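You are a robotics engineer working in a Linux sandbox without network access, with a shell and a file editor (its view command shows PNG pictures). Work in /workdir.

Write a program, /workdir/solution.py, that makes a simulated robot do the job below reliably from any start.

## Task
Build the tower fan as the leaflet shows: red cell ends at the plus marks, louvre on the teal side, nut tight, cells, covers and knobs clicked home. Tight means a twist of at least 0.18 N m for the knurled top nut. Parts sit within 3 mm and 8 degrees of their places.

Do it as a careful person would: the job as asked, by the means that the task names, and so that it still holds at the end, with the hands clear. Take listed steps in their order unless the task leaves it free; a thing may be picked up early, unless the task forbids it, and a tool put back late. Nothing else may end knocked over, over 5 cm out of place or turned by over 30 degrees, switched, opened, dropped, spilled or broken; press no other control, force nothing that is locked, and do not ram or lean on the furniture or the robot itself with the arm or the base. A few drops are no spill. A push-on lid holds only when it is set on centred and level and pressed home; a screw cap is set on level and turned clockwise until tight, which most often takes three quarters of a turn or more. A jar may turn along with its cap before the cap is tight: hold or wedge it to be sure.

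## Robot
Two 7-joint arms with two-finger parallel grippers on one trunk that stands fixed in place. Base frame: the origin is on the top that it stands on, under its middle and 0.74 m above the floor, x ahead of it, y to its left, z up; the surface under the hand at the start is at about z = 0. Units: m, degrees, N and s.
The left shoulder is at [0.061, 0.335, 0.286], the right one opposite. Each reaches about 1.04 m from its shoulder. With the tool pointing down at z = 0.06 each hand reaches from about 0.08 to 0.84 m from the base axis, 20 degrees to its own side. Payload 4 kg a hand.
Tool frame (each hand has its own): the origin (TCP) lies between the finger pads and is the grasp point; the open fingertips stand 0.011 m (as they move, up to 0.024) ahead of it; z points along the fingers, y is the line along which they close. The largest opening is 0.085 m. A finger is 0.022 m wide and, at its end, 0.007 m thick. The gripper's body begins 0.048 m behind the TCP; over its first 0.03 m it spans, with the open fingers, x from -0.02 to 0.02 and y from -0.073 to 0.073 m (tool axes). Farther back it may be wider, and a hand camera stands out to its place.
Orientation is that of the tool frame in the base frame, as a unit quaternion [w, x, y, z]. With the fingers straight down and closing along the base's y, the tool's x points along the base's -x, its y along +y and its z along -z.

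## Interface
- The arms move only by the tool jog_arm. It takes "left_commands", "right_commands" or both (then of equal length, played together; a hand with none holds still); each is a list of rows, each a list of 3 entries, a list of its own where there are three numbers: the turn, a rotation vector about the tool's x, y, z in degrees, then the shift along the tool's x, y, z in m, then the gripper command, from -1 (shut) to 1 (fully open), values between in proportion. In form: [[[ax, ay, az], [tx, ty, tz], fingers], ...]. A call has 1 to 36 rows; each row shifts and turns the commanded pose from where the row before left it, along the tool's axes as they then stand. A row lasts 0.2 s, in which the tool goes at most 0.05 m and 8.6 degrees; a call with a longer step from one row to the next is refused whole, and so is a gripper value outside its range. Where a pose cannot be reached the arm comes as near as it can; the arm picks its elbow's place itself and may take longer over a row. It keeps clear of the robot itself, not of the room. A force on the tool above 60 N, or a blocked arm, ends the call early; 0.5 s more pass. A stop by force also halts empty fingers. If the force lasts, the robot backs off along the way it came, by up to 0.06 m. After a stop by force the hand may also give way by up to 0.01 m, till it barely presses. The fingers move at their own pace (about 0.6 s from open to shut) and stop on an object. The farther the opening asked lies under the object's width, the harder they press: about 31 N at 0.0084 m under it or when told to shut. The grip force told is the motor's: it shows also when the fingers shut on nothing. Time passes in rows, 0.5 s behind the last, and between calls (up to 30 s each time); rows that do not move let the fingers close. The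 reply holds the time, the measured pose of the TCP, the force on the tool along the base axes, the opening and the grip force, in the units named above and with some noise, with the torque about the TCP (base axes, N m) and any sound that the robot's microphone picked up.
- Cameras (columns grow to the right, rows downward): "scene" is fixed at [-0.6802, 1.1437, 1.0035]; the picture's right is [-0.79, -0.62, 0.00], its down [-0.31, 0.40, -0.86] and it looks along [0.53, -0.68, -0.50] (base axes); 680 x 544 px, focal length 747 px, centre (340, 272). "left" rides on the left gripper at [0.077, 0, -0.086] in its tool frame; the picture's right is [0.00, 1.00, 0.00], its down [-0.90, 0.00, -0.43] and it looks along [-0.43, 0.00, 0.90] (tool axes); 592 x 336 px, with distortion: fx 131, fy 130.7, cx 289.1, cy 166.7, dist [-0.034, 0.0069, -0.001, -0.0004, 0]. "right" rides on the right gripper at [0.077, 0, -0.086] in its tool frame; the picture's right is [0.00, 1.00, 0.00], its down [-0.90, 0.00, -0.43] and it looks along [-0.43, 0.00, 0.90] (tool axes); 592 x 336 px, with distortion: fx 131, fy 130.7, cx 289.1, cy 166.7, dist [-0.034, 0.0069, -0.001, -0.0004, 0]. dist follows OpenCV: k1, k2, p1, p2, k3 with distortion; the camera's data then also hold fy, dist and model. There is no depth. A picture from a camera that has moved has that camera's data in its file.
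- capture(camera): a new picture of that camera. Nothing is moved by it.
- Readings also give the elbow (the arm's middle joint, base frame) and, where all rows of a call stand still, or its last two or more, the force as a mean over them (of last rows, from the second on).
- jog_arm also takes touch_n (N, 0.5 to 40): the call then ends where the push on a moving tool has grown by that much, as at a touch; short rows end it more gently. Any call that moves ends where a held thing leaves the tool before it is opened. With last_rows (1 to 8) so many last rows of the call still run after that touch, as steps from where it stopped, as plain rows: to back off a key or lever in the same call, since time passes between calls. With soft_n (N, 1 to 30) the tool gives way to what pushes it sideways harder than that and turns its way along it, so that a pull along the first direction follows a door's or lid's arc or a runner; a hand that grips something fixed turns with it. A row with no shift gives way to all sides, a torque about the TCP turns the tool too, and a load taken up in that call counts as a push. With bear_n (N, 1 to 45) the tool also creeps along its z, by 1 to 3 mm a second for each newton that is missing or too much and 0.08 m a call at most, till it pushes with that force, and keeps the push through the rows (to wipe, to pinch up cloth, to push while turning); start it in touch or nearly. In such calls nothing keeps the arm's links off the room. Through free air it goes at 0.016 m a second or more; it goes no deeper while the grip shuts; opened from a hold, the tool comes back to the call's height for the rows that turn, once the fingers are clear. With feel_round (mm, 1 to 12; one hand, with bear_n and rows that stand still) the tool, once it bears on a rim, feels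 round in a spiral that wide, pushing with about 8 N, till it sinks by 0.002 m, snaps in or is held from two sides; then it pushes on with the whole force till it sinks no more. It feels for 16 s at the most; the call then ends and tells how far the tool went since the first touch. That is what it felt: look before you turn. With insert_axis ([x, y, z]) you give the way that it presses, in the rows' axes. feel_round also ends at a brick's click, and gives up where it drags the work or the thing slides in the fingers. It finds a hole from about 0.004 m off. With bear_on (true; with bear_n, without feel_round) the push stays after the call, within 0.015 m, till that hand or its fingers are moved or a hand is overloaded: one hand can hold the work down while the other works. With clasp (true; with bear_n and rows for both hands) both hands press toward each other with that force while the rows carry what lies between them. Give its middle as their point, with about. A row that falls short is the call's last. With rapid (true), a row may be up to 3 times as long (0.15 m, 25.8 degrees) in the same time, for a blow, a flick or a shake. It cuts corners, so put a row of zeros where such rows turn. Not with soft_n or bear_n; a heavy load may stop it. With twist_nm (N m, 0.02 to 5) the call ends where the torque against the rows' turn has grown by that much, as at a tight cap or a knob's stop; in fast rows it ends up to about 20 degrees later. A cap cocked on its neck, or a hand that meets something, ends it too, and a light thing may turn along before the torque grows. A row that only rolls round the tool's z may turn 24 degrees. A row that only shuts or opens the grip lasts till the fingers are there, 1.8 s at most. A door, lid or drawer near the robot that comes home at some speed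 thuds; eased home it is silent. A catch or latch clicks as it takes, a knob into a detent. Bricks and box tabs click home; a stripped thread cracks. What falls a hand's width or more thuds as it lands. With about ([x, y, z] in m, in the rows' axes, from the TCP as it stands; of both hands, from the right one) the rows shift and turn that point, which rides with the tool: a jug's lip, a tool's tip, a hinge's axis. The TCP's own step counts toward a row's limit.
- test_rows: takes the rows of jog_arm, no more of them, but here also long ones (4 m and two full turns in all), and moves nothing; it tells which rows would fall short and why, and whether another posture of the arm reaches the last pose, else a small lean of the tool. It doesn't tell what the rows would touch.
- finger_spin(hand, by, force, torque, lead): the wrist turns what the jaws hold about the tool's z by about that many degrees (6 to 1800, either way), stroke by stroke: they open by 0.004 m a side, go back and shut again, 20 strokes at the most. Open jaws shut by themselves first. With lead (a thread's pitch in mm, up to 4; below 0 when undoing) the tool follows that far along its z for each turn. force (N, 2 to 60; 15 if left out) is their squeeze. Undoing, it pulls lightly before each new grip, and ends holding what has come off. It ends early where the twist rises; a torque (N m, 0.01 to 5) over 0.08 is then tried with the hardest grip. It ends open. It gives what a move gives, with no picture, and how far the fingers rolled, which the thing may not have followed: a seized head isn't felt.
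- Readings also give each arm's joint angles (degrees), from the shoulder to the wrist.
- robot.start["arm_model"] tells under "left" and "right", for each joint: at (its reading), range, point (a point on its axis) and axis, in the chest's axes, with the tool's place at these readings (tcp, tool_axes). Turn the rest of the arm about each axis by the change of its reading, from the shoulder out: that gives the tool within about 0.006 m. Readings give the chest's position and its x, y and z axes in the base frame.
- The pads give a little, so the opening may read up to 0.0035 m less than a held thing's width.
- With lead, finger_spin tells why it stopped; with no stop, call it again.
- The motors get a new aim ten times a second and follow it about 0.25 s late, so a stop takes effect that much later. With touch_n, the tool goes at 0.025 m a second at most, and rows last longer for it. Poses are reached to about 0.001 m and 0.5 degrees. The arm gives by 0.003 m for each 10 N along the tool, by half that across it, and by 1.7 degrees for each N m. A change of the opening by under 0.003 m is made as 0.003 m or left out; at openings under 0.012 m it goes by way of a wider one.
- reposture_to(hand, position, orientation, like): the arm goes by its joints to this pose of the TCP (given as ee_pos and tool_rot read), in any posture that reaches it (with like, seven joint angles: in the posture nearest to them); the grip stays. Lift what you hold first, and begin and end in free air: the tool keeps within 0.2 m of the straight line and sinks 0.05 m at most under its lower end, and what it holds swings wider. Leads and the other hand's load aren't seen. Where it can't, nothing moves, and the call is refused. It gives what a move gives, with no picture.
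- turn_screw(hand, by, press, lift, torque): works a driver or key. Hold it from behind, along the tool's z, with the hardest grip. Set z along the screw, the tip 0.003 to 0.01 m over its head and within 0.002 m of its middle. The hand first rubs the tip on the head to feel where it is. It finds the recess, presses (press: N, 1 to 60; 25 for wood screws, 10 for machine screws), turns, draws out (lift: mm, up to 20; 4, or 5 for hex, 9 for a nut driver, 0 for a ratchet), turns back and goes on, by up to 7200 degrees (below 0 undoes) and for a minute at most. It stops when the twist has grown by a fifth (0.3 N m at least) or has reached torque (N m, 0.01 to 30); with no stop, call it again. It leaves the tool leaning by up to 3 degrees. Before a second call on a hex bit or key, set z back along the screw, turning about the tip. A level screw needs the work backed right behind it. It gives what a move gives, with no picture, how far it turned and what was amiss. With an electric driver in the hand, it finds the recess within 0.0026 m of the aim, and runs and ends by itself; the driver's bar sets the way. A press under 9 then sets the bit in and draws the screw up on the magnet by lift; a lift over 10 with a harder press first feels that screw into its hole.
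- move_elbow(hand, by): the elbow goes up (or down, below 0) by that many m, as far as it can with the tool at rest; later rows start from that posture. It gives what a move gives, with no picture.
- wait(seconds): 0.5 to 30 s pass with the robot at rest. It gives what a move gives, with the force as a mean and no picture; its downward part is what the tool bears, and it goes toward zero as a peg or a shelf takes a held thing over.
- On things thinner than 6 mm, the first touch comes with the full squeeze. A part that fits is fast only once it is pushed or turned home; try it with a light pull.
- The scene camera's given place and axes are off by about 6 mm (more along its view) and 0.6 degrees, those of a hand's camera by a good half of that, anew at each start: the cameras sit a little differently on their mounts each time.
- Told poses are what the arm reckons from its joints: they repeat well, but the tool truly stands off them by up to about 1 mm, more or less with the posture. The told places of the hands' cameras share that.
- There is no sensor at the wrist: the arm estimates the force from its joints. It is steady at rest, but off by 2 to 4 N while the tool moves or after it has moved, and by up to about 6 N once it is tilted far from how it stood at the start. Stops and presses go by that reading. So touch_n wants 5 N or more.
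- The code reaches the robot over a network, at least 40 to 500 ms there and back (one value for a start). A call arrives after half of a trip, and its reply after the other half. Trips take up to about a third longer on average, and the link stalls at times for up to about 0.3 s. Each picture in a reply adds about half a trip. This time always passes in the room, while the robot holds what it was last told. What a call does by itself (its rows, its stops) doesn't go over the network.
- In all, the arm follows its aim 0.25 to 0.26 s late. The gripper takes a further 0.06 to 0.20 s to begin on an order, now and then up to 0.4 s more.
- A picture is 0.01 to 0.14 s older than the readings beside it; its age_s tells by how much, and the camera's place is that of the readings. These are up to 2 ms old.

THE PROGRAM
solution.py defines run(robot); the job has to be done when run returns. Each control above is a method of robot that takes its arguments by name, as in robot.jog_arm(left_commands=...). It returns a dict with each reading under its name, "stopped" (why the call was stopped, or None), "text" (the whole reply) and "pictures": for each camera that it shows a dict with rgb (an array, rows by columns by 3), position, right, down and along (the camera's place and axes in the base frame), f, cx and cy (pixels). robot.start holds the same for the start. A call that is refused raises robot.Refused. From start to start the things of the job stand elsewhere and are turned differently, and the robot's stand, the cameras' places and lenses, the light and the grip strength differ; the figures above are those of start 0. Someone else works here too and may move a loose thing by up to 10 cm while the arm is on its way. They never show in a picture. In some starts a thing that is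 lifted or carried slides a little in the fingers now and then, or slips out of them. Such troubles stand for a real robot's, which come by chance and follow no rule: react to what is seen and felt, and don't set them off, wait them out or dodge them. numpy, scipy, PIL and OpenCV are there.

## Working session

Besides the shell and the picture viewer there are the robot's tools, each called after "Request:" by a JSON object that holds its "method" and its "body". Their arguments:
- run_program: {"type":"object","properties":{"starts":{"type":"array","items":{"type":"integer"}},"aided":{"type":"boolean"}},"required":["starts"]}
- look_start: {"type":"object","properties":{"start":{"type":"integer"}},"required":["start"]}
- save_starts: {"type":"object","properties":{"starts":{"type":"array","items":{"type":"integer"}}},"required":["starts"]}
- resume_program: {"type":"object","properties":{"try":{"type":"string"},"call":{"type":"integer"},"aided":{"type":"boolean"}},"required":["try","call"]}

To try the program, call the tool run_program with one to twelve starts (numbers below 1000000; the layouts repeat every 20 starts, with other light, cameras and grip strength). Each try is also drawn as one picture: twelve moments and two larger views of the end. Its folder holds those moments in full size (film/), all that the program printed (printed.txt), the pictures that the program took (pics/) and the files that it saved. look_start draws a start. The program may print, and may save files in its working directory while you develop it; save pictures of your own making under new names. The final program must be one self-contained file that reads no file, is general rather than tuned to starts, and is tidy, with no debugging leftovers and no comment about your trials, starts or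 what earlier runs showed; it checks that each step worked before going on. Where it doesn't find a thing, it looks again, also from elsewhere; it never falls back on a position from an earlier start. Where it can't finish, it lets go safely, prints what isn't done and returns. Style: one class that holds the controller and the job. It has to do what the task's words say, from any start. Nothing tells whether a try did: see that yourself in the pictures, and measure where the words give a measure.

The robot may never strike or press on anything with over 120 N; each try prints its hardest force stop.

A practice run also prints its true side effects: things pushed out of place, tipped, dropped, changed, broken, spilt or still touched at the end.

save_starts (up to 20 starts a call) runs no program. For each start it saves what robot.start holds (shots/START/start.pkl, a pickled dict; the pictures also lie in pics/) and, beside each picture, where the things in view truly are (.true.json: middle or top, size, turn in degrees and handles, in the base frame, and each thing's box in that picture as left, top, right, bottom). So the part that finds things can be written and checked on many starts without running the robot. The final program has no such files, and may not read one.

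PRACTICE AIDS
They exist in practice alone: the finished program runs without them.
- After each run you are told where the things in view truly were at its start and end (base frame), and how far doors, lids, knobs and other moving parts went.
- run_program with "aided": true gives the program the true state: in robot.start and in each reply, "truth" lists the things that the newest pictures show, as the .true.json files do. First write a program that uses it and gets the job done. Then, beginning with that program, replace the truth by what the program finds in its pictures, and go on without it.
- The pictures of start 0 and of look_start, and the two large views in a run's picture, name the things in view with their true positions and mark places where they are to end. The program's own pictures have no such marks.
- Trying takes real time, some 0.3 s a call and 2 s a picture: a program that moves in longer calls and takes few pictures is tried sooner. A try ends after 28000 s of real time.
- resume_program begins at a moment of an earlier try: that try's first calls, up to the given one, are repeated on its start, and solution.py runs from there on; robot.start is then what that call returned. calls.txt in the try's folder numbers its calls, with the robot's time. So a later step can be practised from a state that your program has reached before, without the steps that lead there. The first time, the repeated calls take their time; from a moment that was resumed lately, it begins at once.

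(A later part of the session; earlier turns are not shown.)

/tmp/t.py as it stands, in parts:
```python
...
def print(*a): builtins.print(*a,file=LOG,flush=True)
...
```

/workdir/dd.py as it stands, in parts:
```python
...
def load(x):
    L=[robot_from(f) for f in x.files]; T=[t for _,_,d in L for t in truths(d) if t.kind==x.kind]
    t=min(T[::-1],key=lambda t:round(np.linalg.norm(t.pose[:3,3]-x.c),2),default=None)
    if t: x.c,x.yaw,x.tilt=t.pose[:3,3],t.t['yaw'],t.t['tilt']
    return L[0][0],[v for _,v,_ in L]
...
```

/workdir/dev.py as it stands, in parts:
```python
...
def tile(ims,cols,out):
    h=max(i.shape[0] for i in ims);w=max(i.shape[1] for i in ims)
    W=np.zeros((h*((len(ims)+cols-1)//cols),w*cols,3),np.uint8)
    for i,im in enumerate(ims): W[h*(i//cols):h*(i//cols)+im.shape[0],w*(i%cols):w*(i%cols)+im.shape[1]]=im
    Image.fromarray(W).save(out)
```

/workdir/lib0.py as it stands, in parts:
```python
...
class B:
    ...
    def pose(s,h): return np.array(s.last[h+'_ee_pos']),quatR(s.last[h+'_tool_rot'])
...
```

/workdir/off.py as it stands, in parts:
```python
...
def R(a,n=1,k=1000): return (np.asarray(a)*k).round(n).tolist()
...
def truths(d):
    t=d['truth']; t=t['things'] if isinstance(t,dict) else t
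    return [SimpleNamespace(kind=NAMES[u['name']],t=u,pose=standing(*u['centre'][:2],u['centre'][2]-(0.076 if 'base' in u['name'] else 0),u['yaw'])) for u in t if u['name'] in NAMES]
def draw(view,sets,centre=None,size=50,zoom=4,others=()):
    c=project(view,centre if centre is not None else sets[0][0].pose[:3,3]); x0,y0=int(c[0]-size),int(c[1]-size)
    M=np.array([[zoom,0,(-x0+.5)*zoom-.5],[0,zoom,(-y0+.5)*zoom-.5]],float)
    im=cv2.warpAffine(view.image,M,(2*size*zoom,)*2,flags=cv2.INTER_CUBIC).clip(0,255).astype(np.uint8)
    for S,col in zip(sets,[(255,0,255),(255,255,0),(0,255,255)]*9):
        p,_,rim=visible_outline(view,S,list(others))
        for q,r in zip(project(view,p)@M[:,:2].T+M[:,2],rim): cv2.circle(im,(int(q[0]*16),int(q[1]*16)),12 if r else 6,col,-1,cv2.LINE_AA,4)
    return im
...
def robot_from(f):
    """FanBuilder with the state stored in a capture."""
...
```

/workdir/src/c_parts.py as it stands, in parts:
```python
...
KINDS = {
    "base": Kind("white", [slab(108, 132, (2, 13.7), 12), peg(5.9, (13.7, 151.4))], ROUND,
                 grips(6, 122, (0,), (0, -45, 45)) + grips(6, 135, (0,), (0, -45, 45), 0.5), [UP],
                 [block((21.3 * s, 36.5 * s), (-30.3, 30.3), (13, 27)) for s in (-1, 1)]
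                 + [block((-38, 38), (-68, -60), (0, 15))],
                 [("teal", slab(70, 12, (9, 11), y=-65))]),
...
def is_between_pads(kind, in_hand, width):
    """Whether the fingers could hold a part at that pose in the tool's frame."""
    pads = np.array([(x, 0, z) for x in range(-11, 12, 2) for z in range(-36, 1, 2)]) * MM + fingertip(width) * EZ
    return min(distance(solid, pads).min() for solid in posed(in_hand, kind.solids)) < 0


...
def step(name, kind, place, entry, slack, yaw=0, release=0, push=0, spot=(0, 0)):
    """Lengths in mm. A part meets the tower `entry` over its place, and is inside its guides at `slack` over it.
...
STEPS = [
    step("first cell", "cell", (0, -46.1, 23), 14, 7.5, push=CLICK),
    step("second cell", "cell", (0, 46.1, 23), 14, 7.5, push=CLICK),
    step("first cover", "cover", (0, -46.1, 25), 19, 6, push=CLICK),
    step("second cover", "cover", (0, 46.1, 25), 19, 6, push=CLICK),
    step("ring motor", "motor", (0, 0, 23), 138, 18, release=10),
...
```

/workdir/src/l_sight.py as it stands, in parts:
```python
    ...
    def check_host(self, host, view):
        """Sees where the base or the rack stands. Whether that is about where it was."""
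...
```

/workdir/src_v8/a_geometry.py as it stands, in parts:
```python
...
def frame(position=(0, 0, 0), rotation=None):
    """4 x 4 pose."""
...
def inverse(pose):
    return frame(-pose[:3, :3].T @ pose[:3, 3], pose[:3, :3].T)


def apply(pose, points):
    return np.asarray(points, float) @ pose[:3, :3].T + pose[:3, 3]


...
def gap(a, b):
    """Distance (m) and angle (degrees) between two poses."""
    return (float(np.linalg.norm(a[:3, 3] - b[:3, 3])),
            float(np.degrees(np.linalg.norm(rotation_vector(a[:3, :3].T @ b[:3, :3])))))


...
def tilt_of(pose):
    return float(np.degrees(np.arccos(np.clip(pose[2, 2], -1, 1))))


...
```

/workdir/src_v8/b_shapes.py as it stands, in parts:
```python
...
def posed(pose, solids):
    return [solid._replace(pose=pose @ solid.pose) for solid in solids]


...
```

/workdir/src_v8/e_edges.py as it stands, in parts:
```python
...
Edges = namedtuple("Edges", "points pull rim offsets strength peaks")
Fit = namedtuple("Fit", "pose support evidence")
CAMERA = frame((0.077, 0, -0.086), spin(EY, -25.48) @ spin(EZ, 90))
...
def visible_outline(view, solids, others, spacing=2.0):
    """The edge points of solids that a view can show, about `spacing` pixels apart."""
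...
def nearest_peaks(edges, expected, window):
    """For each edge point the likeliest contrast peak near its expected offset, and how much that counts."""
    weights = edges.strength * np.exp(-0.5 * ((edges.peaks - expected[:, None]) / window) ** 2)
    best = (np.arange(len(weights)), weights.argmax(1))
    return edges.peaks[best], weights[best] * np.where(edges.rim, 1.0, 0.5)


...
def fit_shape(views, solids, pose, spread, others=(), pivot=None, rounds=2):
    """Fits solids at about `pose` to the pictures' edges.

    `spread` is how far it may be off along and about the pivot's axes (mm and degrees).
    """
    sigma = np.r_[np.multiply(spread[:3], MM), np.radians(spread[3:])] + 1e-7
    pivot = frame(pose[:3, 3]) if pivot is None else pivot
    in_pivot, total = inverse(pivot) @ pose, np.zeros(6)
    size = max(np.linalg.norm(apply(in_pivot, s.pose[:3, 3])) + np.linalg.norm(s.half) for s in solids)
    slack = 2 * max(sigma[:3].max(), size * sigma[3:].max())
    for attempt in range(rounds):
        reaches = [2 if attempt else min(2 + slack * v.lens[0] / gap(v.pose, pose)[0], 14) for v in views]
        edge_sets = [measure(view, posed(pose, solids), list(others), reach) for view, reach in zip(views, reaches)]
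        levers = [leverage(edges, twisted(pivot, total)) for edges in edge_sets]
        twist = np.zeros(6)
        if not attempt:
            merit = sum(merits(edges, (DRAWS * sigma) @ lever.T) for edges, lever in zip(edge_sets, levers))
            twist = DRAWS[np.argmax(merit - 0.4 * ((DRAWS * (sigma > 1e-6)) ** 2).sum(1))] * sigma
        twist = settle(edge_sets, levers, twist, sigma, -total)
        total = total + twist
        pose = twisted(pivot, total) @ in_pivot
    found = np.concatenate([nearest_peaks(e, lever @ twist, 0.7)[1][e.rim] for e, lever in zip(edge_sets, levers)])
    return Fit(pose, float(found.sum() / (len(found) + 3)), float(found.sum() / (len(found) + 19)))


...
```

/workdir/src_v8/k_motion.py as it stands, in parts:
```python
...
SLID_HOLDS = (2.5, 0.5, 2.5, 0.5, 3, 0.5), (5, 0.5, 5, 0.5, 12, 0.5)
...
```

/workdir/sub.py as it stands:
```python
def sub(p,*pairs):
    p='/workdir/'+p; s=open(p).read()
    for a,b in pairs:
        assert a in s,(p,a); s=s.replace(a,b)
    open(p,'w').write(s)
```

```bash
cd /workdir && export OMP_NUM_THREADS=1 OPENBLAS_NUM_THREADS=1; python - <<'E'
from sub import sub
sub('src/e_edges.py',
('"pose support evidence")','"pose support evidence weight")'),
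('''    return Fit(pose, float(found.sum() / (len(found) + 3)), float(found.sum() / (len(found) + 19)))''',
'''    weight = float(found.sum())
    return Fit(pose, weight / (len(found) + 3), weight / (len(found) + 19), weight)'''))
E
cat > x1.py <<'E'
exec(open('/workdir/off.py').read())
out=[]
for f in sorted(glob.glob('runs/0*/cap*_put_*.pkl'))[int(sys.argv[1])::2]:
    d=pickle.load(open(f,'rb'))
    if not d['held'] or d['things'][d['held']['part']][0]=='base': continue
    try: s,view,d=robot_from(f)
    except Exception as e: print(f,e); continue
    hold=s.held; kind=KINDS[hold.part.kind]
    tool, view = view.told @ inverse(CAMERA), view._replace(solids=view.solids[len(kind.solids):])
    before, others = hold.in_hand, s.others() + posed(tool @ hold.in_hand, kind.extras)
    T=[t for t in truths(d) if t.kind==hold.part.kind]
    if not T: continue
    t=min(T,key=lambda t:gap(t.pose,tool@before)[0])
    if gap(t.pose,tool@before)[0]>.04: continue
    fits=[fit_shape([view], kind.solids, tool @ hold.grasped, hold.spread, others, tool)]+[fit_shape([view], kind.solids, tool @ before, sp, others, tool, 3) for sp in SLID_HOLDS]
    out.append(dict(f=f,kind=hold.part.kind,pitch=np.degrees(np.arcsin(hold.grasped[0,2])),true=t.pose[:3,3],tilt=t.t['tilt'],before=tool@before,fits=[tuple(x) for x in fits],pads=[is_between_pads(kind,inverse(tool)@x.pose,hold.width) for x in fits]))
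pickle.dump(out,open(f'/tmp/holds{sys.argv[1]}.pk','wb'))
E
time (python x1.py 0 > /tmp/a & python x1.py 1 > /tmp/b; wait); head -3 /tmp/a
```

```text
real	2m25.249s
user	4m28.753s
sys	0m7.308s
```

```bash
cd /workdir && export OMP_NUM_THREADS=1 OPENBLAS_NUM_THREADS=1; cat > x2.py <<'E'
exec(open('/workdir/off.py').read())
H=sum((pickle.load(open(f'/tmp/holds{k}.pk','rb')) for k in (0,1)),[]); H.sort(key=lambda h:h['f']); print(len(H))
for h in H:
    F=[Fit(*x) for x in h['fits']]; e=[np.linalg.norm((x.pose[:3,3]-h['true']))*1000 for x in F]
    best=0
    for k,ge in ((1,1),(2,.6)):
        if F[best].support<ge and F[k].evidence>F[best].evidence+.1 and h['pads'][k]: best=k
    g=gap(F[0].pose,F[best].pose)
    if (best and (g[0]>.002 or g[1]>2.5)) or e[best]>min(e)+3:
        print(h['f'][5:8]+h['f'][14:17],h['f'][22:26],h['kind'][:5].ljust(5),'%3.0f'%h['pitch'],best,' '.join('[e%4.1f t%2.0f s%.2f w%3.0f]'%(x,min(tilt_of(y.pose),180-tilt_of(y.pose)),y.support,y.weight) for x,y in zip(e,F)),'T',h['tilt'],'BAD' if e[best]>e[0]+1 else 'miss' if e[best]>min(e)+3 else '')
E
python x2.py
```

```text
2082
019115 0477 nut     0 2 [e 0.8 t 0 s0.33 w 15] [e 1.6 t 0 s0.35 w 16] [e 6.2 t 0 s0.56 w 25] T 0 BAD
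019116 0403 side    0 1 [e 7.8 t 2 s0.49 w 66] [e 2.6 t 1 s0.62 w 84] [e 2.4 t 1 s0.60 w 82] T 1 
019116 0471 louvr   0 1 [e 1.4 t 2 s0.58 w 32] [e 5.4 t 6 s0.65 w 89] [e 5.3 t 6 s0.64 w 86] T 1 BAD
019117 0135 cover -36 1 [e 2.9 t 0 s0.42 w 50] [e 3.2 t 8 s0.55 w 63] [e 4.2 t10 s0.57 w 68] T 3 
019117 0138 cover -28 1 [e 3.1 t 0 s0.55 w 64] [e 2.0 t 5 s0.72 w 82] [e 2.0 t 5 s0.72 w 82] T 5 
019117 0448 louvr   0 2 [e 5.7 t 1 s0.59 w 74] [e 1.8 t 0 s0.68 w 87] [e 0.6 t 1 s0.72 w 90] T 1 
020112 0390 louvr   0 1 [e 1.5 t 0 s0.61 w 31] [e 7.5 t 6 s0.69 w 85] [e 7.5 t 6 s0.71 w 80] T 0 BAD
020112 0398 louvr  -7 1 [e 5.7 t 0 s0.46 w 60] [e 2.0 t 5 s0.63 w 75] [e 2.5 t 6 s0.72 w 88] T 6 
020112 0404 louvr  -7 1 [e 8.9 t 2 s0.45 w 58] [e 5.3 t 3 s0.65 w 73] [e 2.4 t 7 s0.73 w 92] T 7 
020112 0414 louvr  -7 1 [e 9.4 t 4 s0.45 w 59] [e 5.1 t 1 s0.60 w 72] [e 5.0 t 1 s0.62 w 69] T 6 
020112 0419 louvr  -7 2 [e 4.9 t 2 s0.49 w 60] [e 5.8 t 2 s0.54 w 63] [e 2.2 t 7 s0.74 w 87] T 7 
020115 0340 drum    0 1 [e 1.2 t 1 s0.33 w 22] [e 1.5 t 3 s0.55 w 36] [e 1.5 t 3 s0.55 w 36] T 1 
020115 0535 nut     0 2 [e 0.5 t 0 s0.24 w 11] [e 1.4 t 2 s0.27 w 13] [e 7.5 t 1 s0.56 w 26] T 0 BAD
020121 0343 side   12 0 [e 5.9 t 1 s0.44 w 45] [e 1.6 t 0 s0.49 w 48] [e 3.3 t 1 s0.47 w 53] T 0 miss
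020121 0407 louvr -12 2 [e10.6 t 0 s0.56 w 75] [e11.2 t 0 s0.56 w 76] [e 3.6 t 2 s0.73 w 98] T 1 
020121 0516 nut     0 2 [e 0.7 t 0 s0.32 w 15] [e 1.4 t 2 s0.36 w 17] [e 5.9 t 2 s0.61 w 26] T 0 BAD
020122 0136 cover -36 0 [e18.6 t 0 s0.40 w 44] [e13.3 t 2 s0.46 w 54] [e12.4 t 2 s0.47 w 54] T 0 miss
020122 0142 cover -36 0 [e18.3 t 1 s0.43 w 49] [e16.5 t 3 s0.40 w 45] [e13.2 t 2 s0.42 w 49] T 1 miss
020122 0147 cover -36 0 [e18.9 t 1 s0.42 w 47] [e12.0 t 1 s0.49 w 58] [e 9.7 t 1 s0.51 w 62] T 1 miss
020122 0152 cover -36 2 [e19.1 t 0 s0.42 w 48] [e12.1 t 1 s0.49 w 58] [e 7.9 t 1 s0.53 w 65] T 0 
020122 0157 cover -36 0 [e18.6 t 1 s0.43 w 49] [e13.0 t 2 s0.48 w 56] [e14.4 t 2 s0.48 w 54] T 1 miss
020122 0162 cover -36 0 [e19.1 t 1 s0.41 w 47] [e11.9 t 1 s0.48 w 58] [e 8.7 t 0 s0.51 w 62] T 1 miss
020122 0167 cover -36 0 [e18.4 t 1 s0.38 w 42] [e14.3 t 2 s0.37 w 41] [e17.4 t 5 s0.33 w 37] T 1 miss
020122 0176 cover -36 0 [e18.7 t 1 s0.41 w 46] [e12.1 t 2 s0.49 w 57] [e11.1 t 1 s0.49 w 58] T 1 miss
020122 0181 cover -36 0 [e17.5 t 1 s0.44 w 50] [e13.2 t 2 s0.49 w 56] [e12.1 t 2 s0.50 w 59] T 0 miss
020122 0186 cover -36 0 [e18.7 t 0 s0.42 w 48] [e11.3 t 2 s0.50 w 59] [e 9.7 t 1 s0.52 w 63] T 0 miss
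020122 0191 cover -36 2 [e18.2 t 1 s0.44 w 49] [e12.2 t 2 s0.50 w 59] [e 8.0 t 1 s0.56 w 68] T 0 
020122 0196 cover -36 0 [e18.4 t 0 s0.42 w 47] [e10.9 t 1 s0.50 w 59] [e12.7 t 2 s0.49 w 56] T 0 miss
020122 0201 cover -36 0 [e19.3 t 0 s0.38 w 42] [e16.1 t 2 s0.36 w 40] [e13.6 t 3 s0.36 w 42] T 0 miss
020122 0210 cover -36 0 [e19.1 t 1 s0.41 w 48] [e13.4 t 1 s0.47 w 55] [e 9.0 t 1 s0.51 w 62] T 1 miss
020122 0215 cover -36 2 [e18.0 t 0 s0.40 w 45] [e11.1 t 1 s0.50 w 61] [e 7.4 t 1 s0.56 w 70] T 1 
020122 0220 cover -37 0 [e11.1 t 2 s0.48 w 58] [e 6.3 t 1 s0.55 w 68] [e 5.1 t 0 s0.56 w 68] T 0 miss
020122 0225 cover -37 0 [e10.4 t 1 s0.50 w 61] [e 6.6 t 1 s0.55 w 67] [e 7.4 t 1 s0.51 w 60] T 1 miss
020122 0230 cover -37 0 [e10.5 t 2 s0.48 w 58] [e 5.7 t 1 s0.54 w 66] [e 4.2 t 0 s0.55 w 69] T 1 miss
020122 0539 side    0 1 [e 5.9 t 1 s0.55 w 72] [e 2.0 t 0 s0.69 w 88] [e 1.9 t 0 s0.69 w 88] T 0 
020122 0644 plate  12 1 [e 2.5 t 1 s0.67 w 94] [e 4.0 t 5 s0.80 w113] [e 4.0 t 5 s0.80 w113] T 0 BAD
020125 0545 nut     0 1 [e 2.1 t 0 s0.30 w 13] [e 3.5 t 2 s0.46 w 24] [e 4.4 t 2 s0.47 w 25] T 0 BAD
020125 0555 nut     1 2 [e 2.4 t 1 s0.37 w 18] [e 3.1 t 2 s0.37 w 19] [e 7.5 t31 s0.67 w 33] T 3 BAD
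020126 0354 louvr   0 1 [e 3.8 t 1 s0.66 w 80] [e 1.4 t 1 s0.79 w101] [e 1.4 t 1 s0.79 w100] T 1 
023128 0378 louvr   0 1 [e 4.6 t 1 s0.64 w 81] [e 1.7 t 1 s0.80 w102] [e 1.6 t 1 s0.80 w102] T 1 
023128 0381 louvr   0 1 [e 3.8 t 1 s0.69 w 87] [e 1.2 t 0 s0.86 w109] [e 1.2 t 0 s0.86 w109] T 0 
023129 0103 cell  -48 1 [e 2.3 t 0 s0.67 w 51] [e 3.3 t 1 s0.78 w 68] [e 3.5 t 1 s0.78 w 68] T 0 
023129 0106 cell  -48 1 [e 1.9 t 1 s0.60 w 46] [e 3.9 t 0 s0.72 w 63] [e 3.9 t 0 s0.72 w 63] T 1 BAD
023134 0324 side    0 0 [e11.2 t 2 s0.51 w 72] [e 7.7 t 2 s0.58 w 78] [e 5.9 t 2 s0.61 w 80] T 1 miss
023134 0328 side   -2 0 [e 6.9 t 2 s0.51 w 69] [e14.7 t 2 s0.52 w 68] [e 1.9 t 3 s0.59 w 80] T 3 miss
023135 0430 plate -36 1 [e 1.9 t 0 s0.65 w 79] [e 3.5 t 0 s0.77 w 98] [e 3.5 t 0 s0.78 w 99] T 1 BAD
023136 0266 drum  -35 1 [e 5.2 t 0 s0.51 w 41] [e 2.4 t 3 s0.69 w 55] [e 2.3 t 3 s0.69 w 55] T 1 
023136 0269 drum  -35 1 [e 5.1 t 3 s0.50 w 41] [e 2.4 t 3 s0.72 w 59] [e 2.0 t 1 s0.72 w 57] T 3 
023136 0272 drum  -35 1 [e 4.5 t 1 s0.52 w 42] [e 2.4 t 1 s0.74 w 60] [e 2.3 t 1 s0.73 w 60] T 1 
027138 0223 drum  -35 1 [e 2.9 t 0 s0.54 w 39] [e 2.4 t 1 s0.74 w 52] [e 2.5 t 1 s0.74 w 52] T 0 
027140 0111 cell  -30 2 [e 3.0 t 1 s0.47 w 28] [e 4.3 t 4 s0.57 w 38] [e 6.8 t 5 s0.58 w 41] T 3 BAD
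027141 0402 side    0 1 [e10.2 t 1 s0.57 w 76] [e 2.9 t 1 s0.70 w 94] [e 1.4 t 1 s0.74 w100] T 0 
027141 0405 side    0 1 [e 9.5 t 3 s0.56 w 76] [e 1.8 t 1 s0.70 w 95] [e 1.8 t 1 s0.70 w 96] T 1 
027141 0506 plate  24 0 [e 6.0 t 0 s0.60 w 71] [e 2.6 t 0 s0.71 w 81] [e 5.2 t 5 s0.71 w 82] T 4 miss
027142 0482 louvr   0 1 [e 2.8 t 1 s0.64 w 79] [e 1.6 t 0 s0.76 w 97] [e 1.7 t 0 s0.76 w 97] T 1 
027142 0485 louvr   0 1 [e 2.5 t 1 s0.67 w 83] [e 1.6 t 0 s0.81 w102] [e 1.7 t 0 s0.81 w102] T 0 
027145 0245 drum  -35 1 [e 4.6 t 1 s0.41 w 33] [e 3.6 t 0 s0.77 w 56] [e 3.6 t 0 s0.77 w 56] T 1 
027147 0500 plate -24 1 [e 2.1 t 0 s0.63 w 81] [e 4.0 t 2 s0.74 w 97] [e 4.0 t 2 s0.74 w 97] T 0 BAD
028149 0359 louvr  12 2 [e 4.9 t 1 s0.57 w 67] [e 2.8 t 2 s0.63 w 76] [e 4.4 t 1 s0.79 w 96] T 1 
028149 0362 louvr  12 1 [e 8.4 t 3 s0.53 w 62] [e 4.5 t 0 s0.76 w 93] [e 4.5 t 0 s0.75 w 93] T 0 
028149 0391 mesh   12 1 [e 5.4 t 0 s0.52 w 62] [e 1.7 t 1 s0.68 w 82] [e 2.3 t 1 s0.70 w 81] T 1 
028149 0394 mesh   12 1 [e 7.7 t 2 s0.53 w 62] [e 1.9 t 0 s0.68 w 81] [e 1.9 t 0 s0.68 w 81] T 1 
028151 0391 drum  -35 1 [e 2.0 t 0 s0.60 w 47] [e 1.1 t 4 s0.73 w 59] [e 1.1 t 4 s0.73 w 58] T 0 
028151 0415 drum  -35 1 [e 1.3 t 0 s0.66 w 52] [e 0.7 t 4 s0.79 w 62] [e 0.7 t 4 s0.79 w 62] T 0 
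028157 0459 side    0 2 [e 5.6 t 0 s0.57 w 73] [e 2.1 t 1 s0.67 w 88] [e 1.1 t 1 s0.70 w 88] T 0 
028158 0683 mesh    0 1 [e 4.7 t 1 s0.71 w 83] [e 1.0 t 1 s0.83 w 98] [e 1.1 t 1 s0.83 w 98] T 0 
028158 0686 mesh    0 1 [e 4.3 t 0 s0.62 w 72] [e 1.8 t 0 s0.77 w 91] [e 1.8 t 0 s0.77 w 91] T 1 
028160 0395 side   36 1 [e 1.6 t 1 s0.68 w 42] [e 6.8 t 5 s0.84 w 91] [e 9.2 t 5 s0.46 w 95] T 1 BAD
028160 0398 side   36 1 [e 1.6 t 6 s0.63 w 39] [e 7.3 t 0 s0.85 w206] [e 7.3 t 0 s0.85 w206] T 6 BAD
```

```bash
cd /workdir && export OMP_NUM_THREADS=1 OPENBLAS_NUM_THREADS=1; cat > x3.py <<'E'
exec(open('/workdir/off.py').read())
H=sum((pickle.load(open(f'/tmp/holds{k}.pk','rb')) for k in (0,1)),[]); ims=[]
for key in sys.argv[1:]:
    h=[h for h in H if h['f'][5:8]+h['f'][14:17]+'_'+h['f'][22:26]==key][0]
    s,view,d=robot_from(h['f']); kind=KINDS[h['kind']]; view=view._replace(solids=view.solids[len(kind.solids):]); F=[Fit(*x) for x in h['fits']]
    for k in (0,1): ims.append(draw(view,[posed(F[k].pose,kind.solids)],F[0].pose[:3,3],55,3,s.others()))
    print([len(visible_outline(view,posed(x.pose,kind.solids),s.others())[0]) for x in F],R(apply(inverse(F[0].pose),view.pose[:3,3])))
tile(ims,4,'v/a.png')
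E
python x3.py 019116_0471 020112_0390 028160_0395 028160_0398
```

```text
[75, 148, 146] [0.6, 70.3, 140.2]
[70, 145, 145] [3.7, 81.5, 150.3]
[166, 245, 247] [5.5, 0.9, 166.3]
[166, 262, 262] [6.0, 0.8, 166.3]
```

View /workdir/v/a.png

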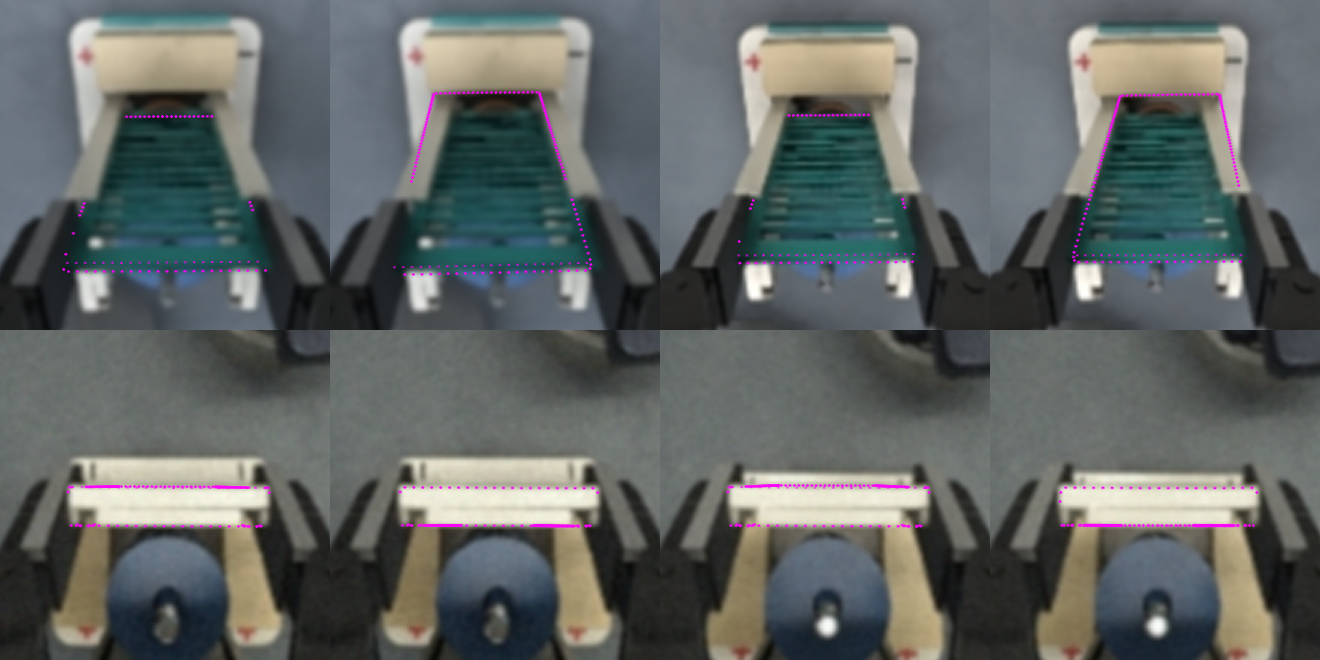

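```bash
cd /workdir && export OMP_NUM_THREADS=1 OPENBLAS_NUM_THREADS=1; sed -i 's/for k in (0,1): ims.append(draw(view,\[posed(F\[k\].pose,kind.solids)\],F\[0\].pose\[:3,3\],55,3/for k in (0,2): ims.append(draw(view,[posed(F[k].pose,kind.solids)],F[0].pose[:3,3],33,5/' x3.py; python x3.py 019115_0477 020115_0535 020121_0516 020125_0555; cat > x4.py <<'E'
exec(open('/workdir/off.py').read())
H=sum((pickle.load(open(f'/tmp/holds{k}.pk','rb')) for k in (0,1)),[]); import collections; G=collections.defaultdict(list)
for h in H:
    F=[Fit(*x) for x in h['fits']]
    if h['kind'] in('side','louvre','mesh'): G[h['kind'][0]=='s',round(h['pitch']/12)*12].append((np.linalg.norm(F[0].pose[:3,3]-h['true'])*1000,F[0].support))
    if h['kind']=='nut': G[2,int(h['f'][5:8])].append((np.linalg.norm(F[0].pose[:3,3]-h['true'])*1000,F[0].support))
for k in sorted(G): a=np.array(G[k]); print(k,len(a),np.percentile(a[:,0],[50,90]).round(1),np.percentile(a[:,1],[0,10,50]).round(2))
E
python x4.py
```

```text
[58, 60, 58] [77.7, -0.8, 108.1]
[58, 63, 59] [77.2, -1.1, 108.1]
[57, 60, 57] [74.7, -3.8, 111.8]
[64, 64, 58] [68.3, -4.0, 106.0]
(False, -36) 2 [1.5 1.5] [0.68 0.69 0.7 ]
(False, -12) 22 [2.6 8.6] [0.42 0.45 0.67]
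(False, 0) 206 [1.6 2.8] [0.36 0.51 0.73]
(False, 12) 51 [1.6 4.9] [0.52 0.57 0.72]
(False, 24) 7 [1.5 2.6] [0.66 0.68 0.72]
(False, 48) 2 [1.5 1.6] [0.64 0.65 0.67]
(True, -36) 7 [1.8 2.4] [0.68 0.68 0.72]
(True, -24) 3 [1.3 1.4] [0.57 0.58 0.6 ]
(True, -12) 22 [1.5 1.9] [0.59 0.61 0.69]
(True, 0) 175 [1.6 2.4] [0.46 0.53 0.64]
(True, 12) 57 [1.5 3.2] [0.43 0.52 0.63]
(True, 24) 2 [1.2 1.3] [0.71 0.71 0.72]
(True, 36) 3 [1.6 2.1] [0.63 0.64 0.68]
(True, 48) 5 [1.8 2.1] [0.6  0.61 0.64]
(2, 19) 30 [1.1 1.4] [0.31 0.46 0.68]
(2, 20) 36 [1.6 2.5] [0.24 0.39 0.65]
(2, 23) 16 [1.3 2.1] [0.45 0.63 0.75]
(2, 27) 24 [1.3 1.9] [0.45 0.55 0.73]
(2, 28) 20 [1.2 1.7] [0.64 0.66 0.77]
```

View /workdir/v/a.png

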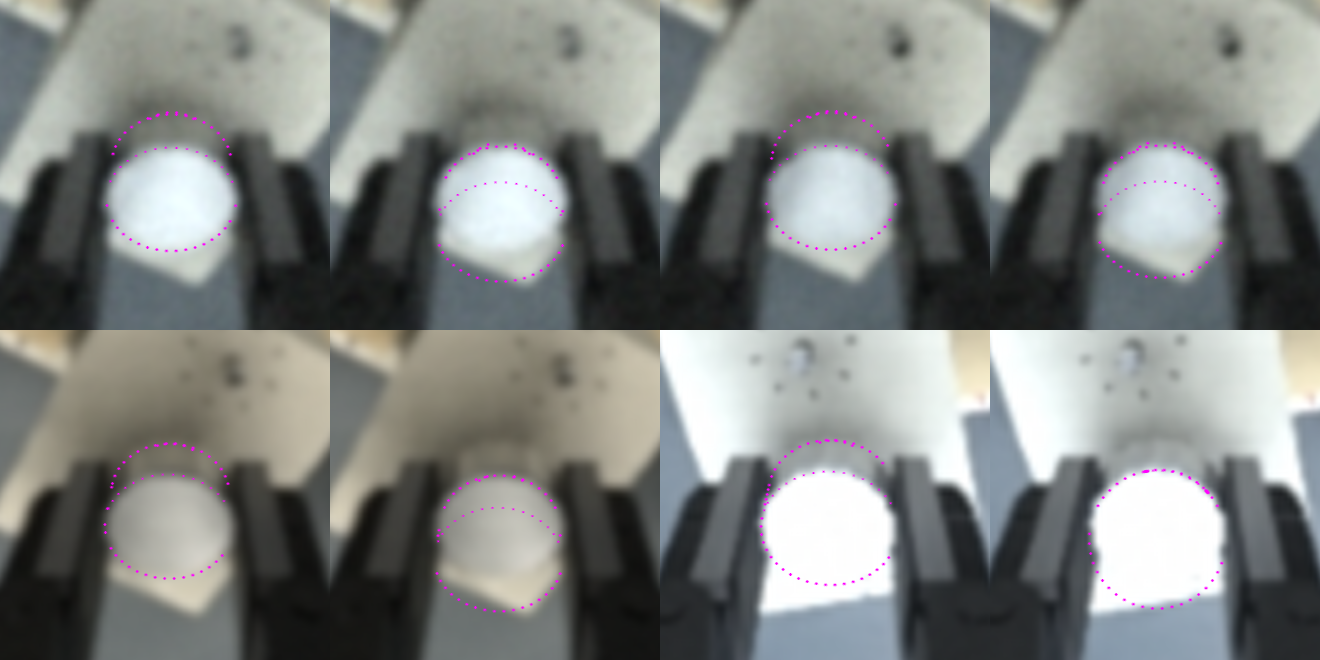

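```bash
cd /workdir && export OMP_NUM_THREADS=1 OPENBLAS_NUM_THREADS=1; python - <<'E'
from sub import sub
sub('src/e_edges.py',
('''    weight = float(found.sum())
    return Fit(pose, weight / (len(found) + 3), weight / (len(found) + 19), weight)''',
'''    weight = float(found.sum())
    inner = np.concatenate([nearest_peaks(e, lever @ twist, 0.7)[1][~e.rim] for e, lever in zip(edge_sets, levers)])
    return Fit(pose, weight / (len(found) + 3), weight / (len(found) + 19), (weight,len(found),inner.sum()*2,len(inner)))'''))
E
(python x1.py 0 > /tmp/a & python x1.py 1 > /tmp/b; wait); cat > x5.py <<'E'
exec(open('/workdir/off.py').read())
H=sum((pickle.load(open(f'/tmp/holds{k}.pk','rb')) for k in (0,1)),[]); H=[h for h in H if not ('020_start122' in h['f'] and h['kind']=='cover') and not (h['kind']=='side' and 30<h['pitch']<42)]
for a in (0,.5,1):
  for m1,m2 in ((.1,.1),(.08,.1),(.08,.15),(.1,.15),(.06,.12)):
    bad=[];miss=[];tot=0
    for h in H:
        F=[Fit(*x) for x in h['fits']]; e=[np.linalg.norm((x.pose[:3,3]-h['true']))*1000 for x in F]
        ev=[(x.weight[0]+a*x.weight[2])/(x.weight[1]+a*x.weight[3]+19) for x in F]; best=0
        for k,ge,m in ((1,1,m1),(2,.6,m2)):
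            if F[best].support<ge and ev[k]>ev[best]+m and h['pads'][k]: best=k
        tot+=e[best]**2; key=h['kind'][:3]+h['f'][14:17]
        if e[best]>e[0]+2: bad.append(key)
        elif e[best]>min(e)+3: miss.append(key)
    print(a,m1,m2,round(np.sqrt(tot/len(H)),3),'BAD',*bad,'MISS',*miss)
E
python x5.py
```

```text
0 0.1 0.1 1.988 BAD nut115 nut121 nut125 cel129 cel140 nut115 lou116 lou112 MISS sid121 sid134 pla141 sid134
0 0.08 0.1 1.996 BAD nut115 nut121 lou123 lou124 nut125 cel129 pla147 pla154 nut115 lou116 lou112 cel129 pla154 MISS sid121 sid134 sid134
0 0.08 0.15 1.996 BAD nut115 nut121 lou123 lou124 nut125 cel129 pla147 pla154 nut115 lou116 lou112 cel129 pla154 MISS sid121 sid134 sid134
0 0.1 0.15 1.991 BAD nut115 nut121 nut125 cel129 nut115 lou116 lou112 MISS lou117 sid121 sid134 pla141 sid157 sid134
0 0.06 0.12 1.997 BAD nut115 cov120 nut121 lou123 lou124 nut125 cel129 pla134 pla147 pla154 cov112 nut115 lou116 sid118 lou112 cel129 cel152 pla154 MISS sid121 sid134
0.5 0.1 0.1 2.005 BAD nut115 nut121 lou124 nut125 cel129 lou116 lou112 cel129 MISS sid121 lou128 sid134 pla141 mes149 sid157 sid116 sid134 mes158
0.5 0.08 0.1 1.986 BAD nut115 nut121 lou123 lou124 nut125 cel129 pla154 lou116 lou112 cel129 pla154 MISS sid121 sid134 sid134
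0.5 0.08 0.15 1.98 BAD lou123 lou124 nut125 cel129 pla154 lou116 lou112 cel129 pla154 MISS lou117 sid121 sid134 sid134
0.5 0.1 0.15 2.012 BAD lou124 nut125 cel129 lou116 lou112 cel129 MISS lou117 sid121 lou128 sid134 pla141 mes149 sid157 sid116 sid134 sid141 mes158
0.5 0.06 0.12 1.997 BAD lou118 nut115 cov120 lou123 lou124 nut125 cel129 pla134 cel152 pla154 cov112 lou116 lou112 cel129 cel152 pla154 MISS sid121 sid134
1 0.1 0.1 2.017 BAD lou123 lou124 nut125 cel129 lou116 lou112 cel129 MISS lou117 sid121 lou128 sid134 pla141 mes149 sid157 sid116 sid122 sid134 lou149 mes149 mes158
1 0.08 0.1 2.016 BAD lou123 lou124 nut125 cel129 cel152 pla154 lou116 lou112 cel129 cel152 pla154 MISS lou117 sid121 lou128 sid134 mes149 sid157 sid116 sid134 mes149 mes158
1 0.08 0.15 2.027 BAD lou123 lou124 nut125 cel129 cel152 pla154 lou116 lou112 cel129 cel152 pla154 MISS lou117 sid121 lou128 sid134 mes149 sid157 sid116 sid134 sid141 mes149 mes158
1 0.1 0.15 2.029 BAD lou123 lou124 nut125 cel129 lou116 lou112 cel129 MISS lou117 sid121 lou128 sid134 pla141 mes149 sid157 sid116 sid122 sid134 sid141 lou149 mes149 mes158
1 0.06 0.12 2.012 BAD lou118 cov120 lou123 lou124 nut125 cel129 pla134 cel152 pla154 cov112 kno114 lou116 lou112 cel129 cel152 pla154 MISS lou117 sid121 lou128 sid134
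```

```bash
cd /workdir && export OMP_NUM_THREADS=1 OPENBLAS_NUM_THREADS=1; cp src_v8/e_edges.py src/e_edges.py; cat > x6.py <<'E'
exec(open('/workdir/off.py').read())
out=[]
for f in sorted(glob.glob('runs/0*/cap*_press_*.pkl'))[int(sys.argv[1])::2]:
    k=f.split('_')[-1][:-4]
    if k not in('side','louvre','mesh','plate'): continue
    s,view,d=robot_from(f); part=max([t for t in s.things if t.step and t.kind==k],key=lambda t:STEPS.index(t.step) if 0 else [x.name for x in STEPS].index(t.step.name),default=None)
    if not part: continue
    try: s.check_host(s.base,view)
    except Setback: continue
    kind=KINDS[k]; T=[t for t in truths(d) if t.kind==k]
    t=min(T,key=lambda t:gap(t.pose,part.pose)[0],default=None)
    a=fit_shape([view],kind.solids,part.pose,(.7,.7,1.5,.7,.7,.5),s.others(part),frame(part.pose[:3,3],s.base.pose[:3,:3])); b=fit_shape([view],kind.solids,part.pose,(5,5,1.5,3,3,3),s.others(part),None,3)
    out.append((f,k,t and R(s.base.pose[:3,:3].T@(t.pose[:3,3]-part.pose[:3,3])),t and t.t['tilt'],round(a.support,2),round(a.evidence,2),round(b.evidence,2),R(gap(b.pose,part.pose)[0]),round(gap(b.pose,part.pose)[1])))
pickle.dump(out,open(f'/tmp/seats{sys.argv[1]}.pk','wb'))
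E
(python x6.py 0 > /tmp/a & python x6.py 1 > /tmp/b; wait); cat > x7.py <<'E'
import pickle,numpy as np
H=sum((pickle.load(open(f'/tmp/seats{k}.pk','rb')) for k in (0,1)),[])
for k in ('side','louvre','mesh','plate'):
    a=[h for h in H if h[1]==k]; print(k,len(a),np.percentile([h[4] for h in a],[0,5,50]))
    for h in a:
        if h[2] is None or np.linalg.norm(h[2])>4 or h[4]<.35 or h[6]>h[5]+.08: print('  ',h[0][5:8]+h[0][14:26],*h[2:])
E
python x7.py
```

```text
side 107 [0.36  0.433 0.6  ]
   028160/cap_0408 [-5.9, -1.4, -0.1] 8 0.4 0.33 0.45 6.7 8
louvre 52 [0.35   0.3755 0.67  ]
   023132/cap_0367 [1.2, 0.3, -0.1] 0 0.39 0.22 0.44 4.8 3
   023135/cap_0378 [-0.9, 1.4, -0.1] 0 0.5 0.28 0.44 5.0 3
   027141/cap_0448 [-0.8, 0.3, -0.3] 0 0.5 0.27 0.36 1.5 1
   027145/cap_0380 [2.4, -0.8, 0.2] 0 0.53 0.29 0.44 4.3 4
   028149/cap_0372 [-0.1, 0.6, 0.4] 0 0.62 0.35 0.54 3.0 2
   028153/cap_0368 [0.6, -1.2, 0.5] 0 0.67 0.45 0.55 4.9 2
   020121/cap_0422 [-0.8, -0.3, 0.4] 0 0.68 0.33 0.6 4.6 2
   023127/cap_0363 [0.1, -0.3, 0.0] 0 0.65 0.37 0.49 4.2 4
   023136/cap_0387 [-0.6, 0.8, 0.0] 0 0.5 0.28 0.44 4.2 4
   027138/cap_0381 [-1.4, 0.7, -0.1] 0 0.38 0.21 0.48 4.0 3
   028152/cap_0379 [0.7, 1.9, -0.2] 0 0.36 0.2 0.47 3.9 4
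   028156/cap_2822 [0.6, 0.7, -0.0] 0 0.37 0.19 0.53 3.8 3
   028158/cap_0666 [2.0, -0.6, 0.4] 0 0.35 0.18 0.41 4.0 3
mesh 53 [0.1   0.456 0.76 ]
   019113/cap_0409 [-0.6, 1.1, 0.2] 0 0.69 0.34 0.49 5.0 3
   023133/cap_2643 [0.6, 1.4, 0.7] 0 0.5 0.27 0.43 2.2 1
   023134/cap_0409 [1.5, 0.1, -0.5] 0 0.65 0.35 0.45 6.6 4
   023136/cap_0416 [-0.6, 1.5, 0.1] 0 0.61 0.33 0.43 1.8 1
   027146/cap_0490 [1.3, 0.8, -0.1] 0 0.72 0.4 0.52 3.6 5
   028150/cap_0387 [0.2, 2.4, 0.2] 0 0.58 0.31 0.47 4.0 5
   028160/cap_0559 [73.4, 30.7, -48.7] 109 0.26 0.15 0.17 2.2 1
   023130/cap_0385 [-0.8, 1.7, -0.1] 0 0.68 0.37 0.48 4.8 3
   023135/cap_0407 [0.6, 0.8, -0.4] 0 0.39 0.21 0.42 3.9 6
   027141/cap_0483 [-1.0, 1.3, -0.2] 0 0.67 0.37 0.46 4.5 4
   028153/cap_0397 [-0.5, -0.1, 0.6] 0 0.57 0.33 0.45 1.7 1
   028155/cap_0455 [-0.9, -0.1, -0.3] 0 0.59 0.32 0.5 4.4 4
   028160/cap_1001 [4.6, 19.6, -4.5] 157 0.1 0.05 0.14 4.9 2
plate 50 [0.61   0.6245 0.68  ]
   019110/cap_0427 [-1.4, -1.5, -1.0] 0 0.67 0.57 0.75 2.9 4
   019114/cap_0449 [2.1, 0.4, -0.9] 0 0.65 0.56 0.7 2.9 4
   019118/cap_0468 [0.4, 0.0, -0.7] 0 0.73 0.62 0.75 2.5 4
   020120/cap_0451 [0.2, 0.8, -0.5] 0 0.7 0.6 0.74 3.0 4
   023135/cap_0442 [-0.2, 0.2, -0.7] 0 0.67 0.56 0.68 2.3 3
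   027137/cap_0417 [-0.7, -0.7, -0.9] 0 0.7 0.59 0.73 3.0 3
   027139/cap_0658 [-0.8, 0.1, -0.9] 0 0.67 0.57 0.74 2.5 4
   027145/cap_0441 [-0.9, -0.5, -1.0] 0 0.67 0.57 0.75 2.9 4
   027147/cap_0517 [-1.5, -0.2, -0.8] 0 0.65 0.55 0.72 3.4 3
   028149/cap_0440 [0.4, 0.6, -0.6] 0 0.64 0.55 0.72 2.6 4
   028151/cap_0612 [1.0, -0.1, -0.8] 0 0.66 0.56 0.74 2.6 4
   028157/cap_0675 [1.0, 0.4, -0.7] 0 0.68 0.58 0.73 3.0 3
   019113/cap_0440 [-0.5, 0.7, -0.7] 0 0.63 0.53 0.71 2.7 4
   019115/cap_0452 [0.3, -1.5, -1.4] 0 0.67 0.57 0.71 3.1 4
   019117/cap_0523 [-1.2, -1.4, -1.3] 0 0.69 0.59 0.76 3.2 4
   019119/cap_0555 [-0.3, 0.7, -0.5] 0 0.67 0.57 0.74 2.5 4
   020110/cap_0436 [-1.7, -0.4, -0.8] 0 0.68 0.58 0.75 3.0 3
   020115/cap_0510 [0.7, -1.2, -1.4] 0 0.68 0.58 0.73 3.4 4
   020121/cap_0491 [-0.6, 0.3, -0.6] 0 0.69 0.59 0.71 2.3 4
   020123/cap_0446 [-0.3, -1.4, -0.6] 0 0.69 0.59 0.75 3.0 4
   023129/cap_0440 [1.0, -0.3, -0.2] 0 0.66 0.56 0.7 2.6 4
   023134/cap_0449 [0.9, 0.2, -0.5] 0 0.7 0.6 0.71 2.8 4
   027138/cap_0444 [-0.6, 0.7, -0.7] 0 0.66 0.56 0.73 2.8 5
   027142/cap_0555 [-1.7, -0.4, -0.5] 0 0.74 0.62 0.74 2.8 4
   027144/cap_0419 [1.3, -1.5, -0.3] 0 0.66 0.56 0.74 2.7 4
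   027146/cap_0519 [0.0, 0.5, -0.4] 0 0.68 0.57 0.74 2.9 3
   028156/cap_2882 [1.3, -0.5, -0.2] 0 0.62 0.53 0.7 2.7 4
   028158/cap_0732 [0.6, -1.0, -0.6] 0 0.65 0.56 0.73 2.4 4
```

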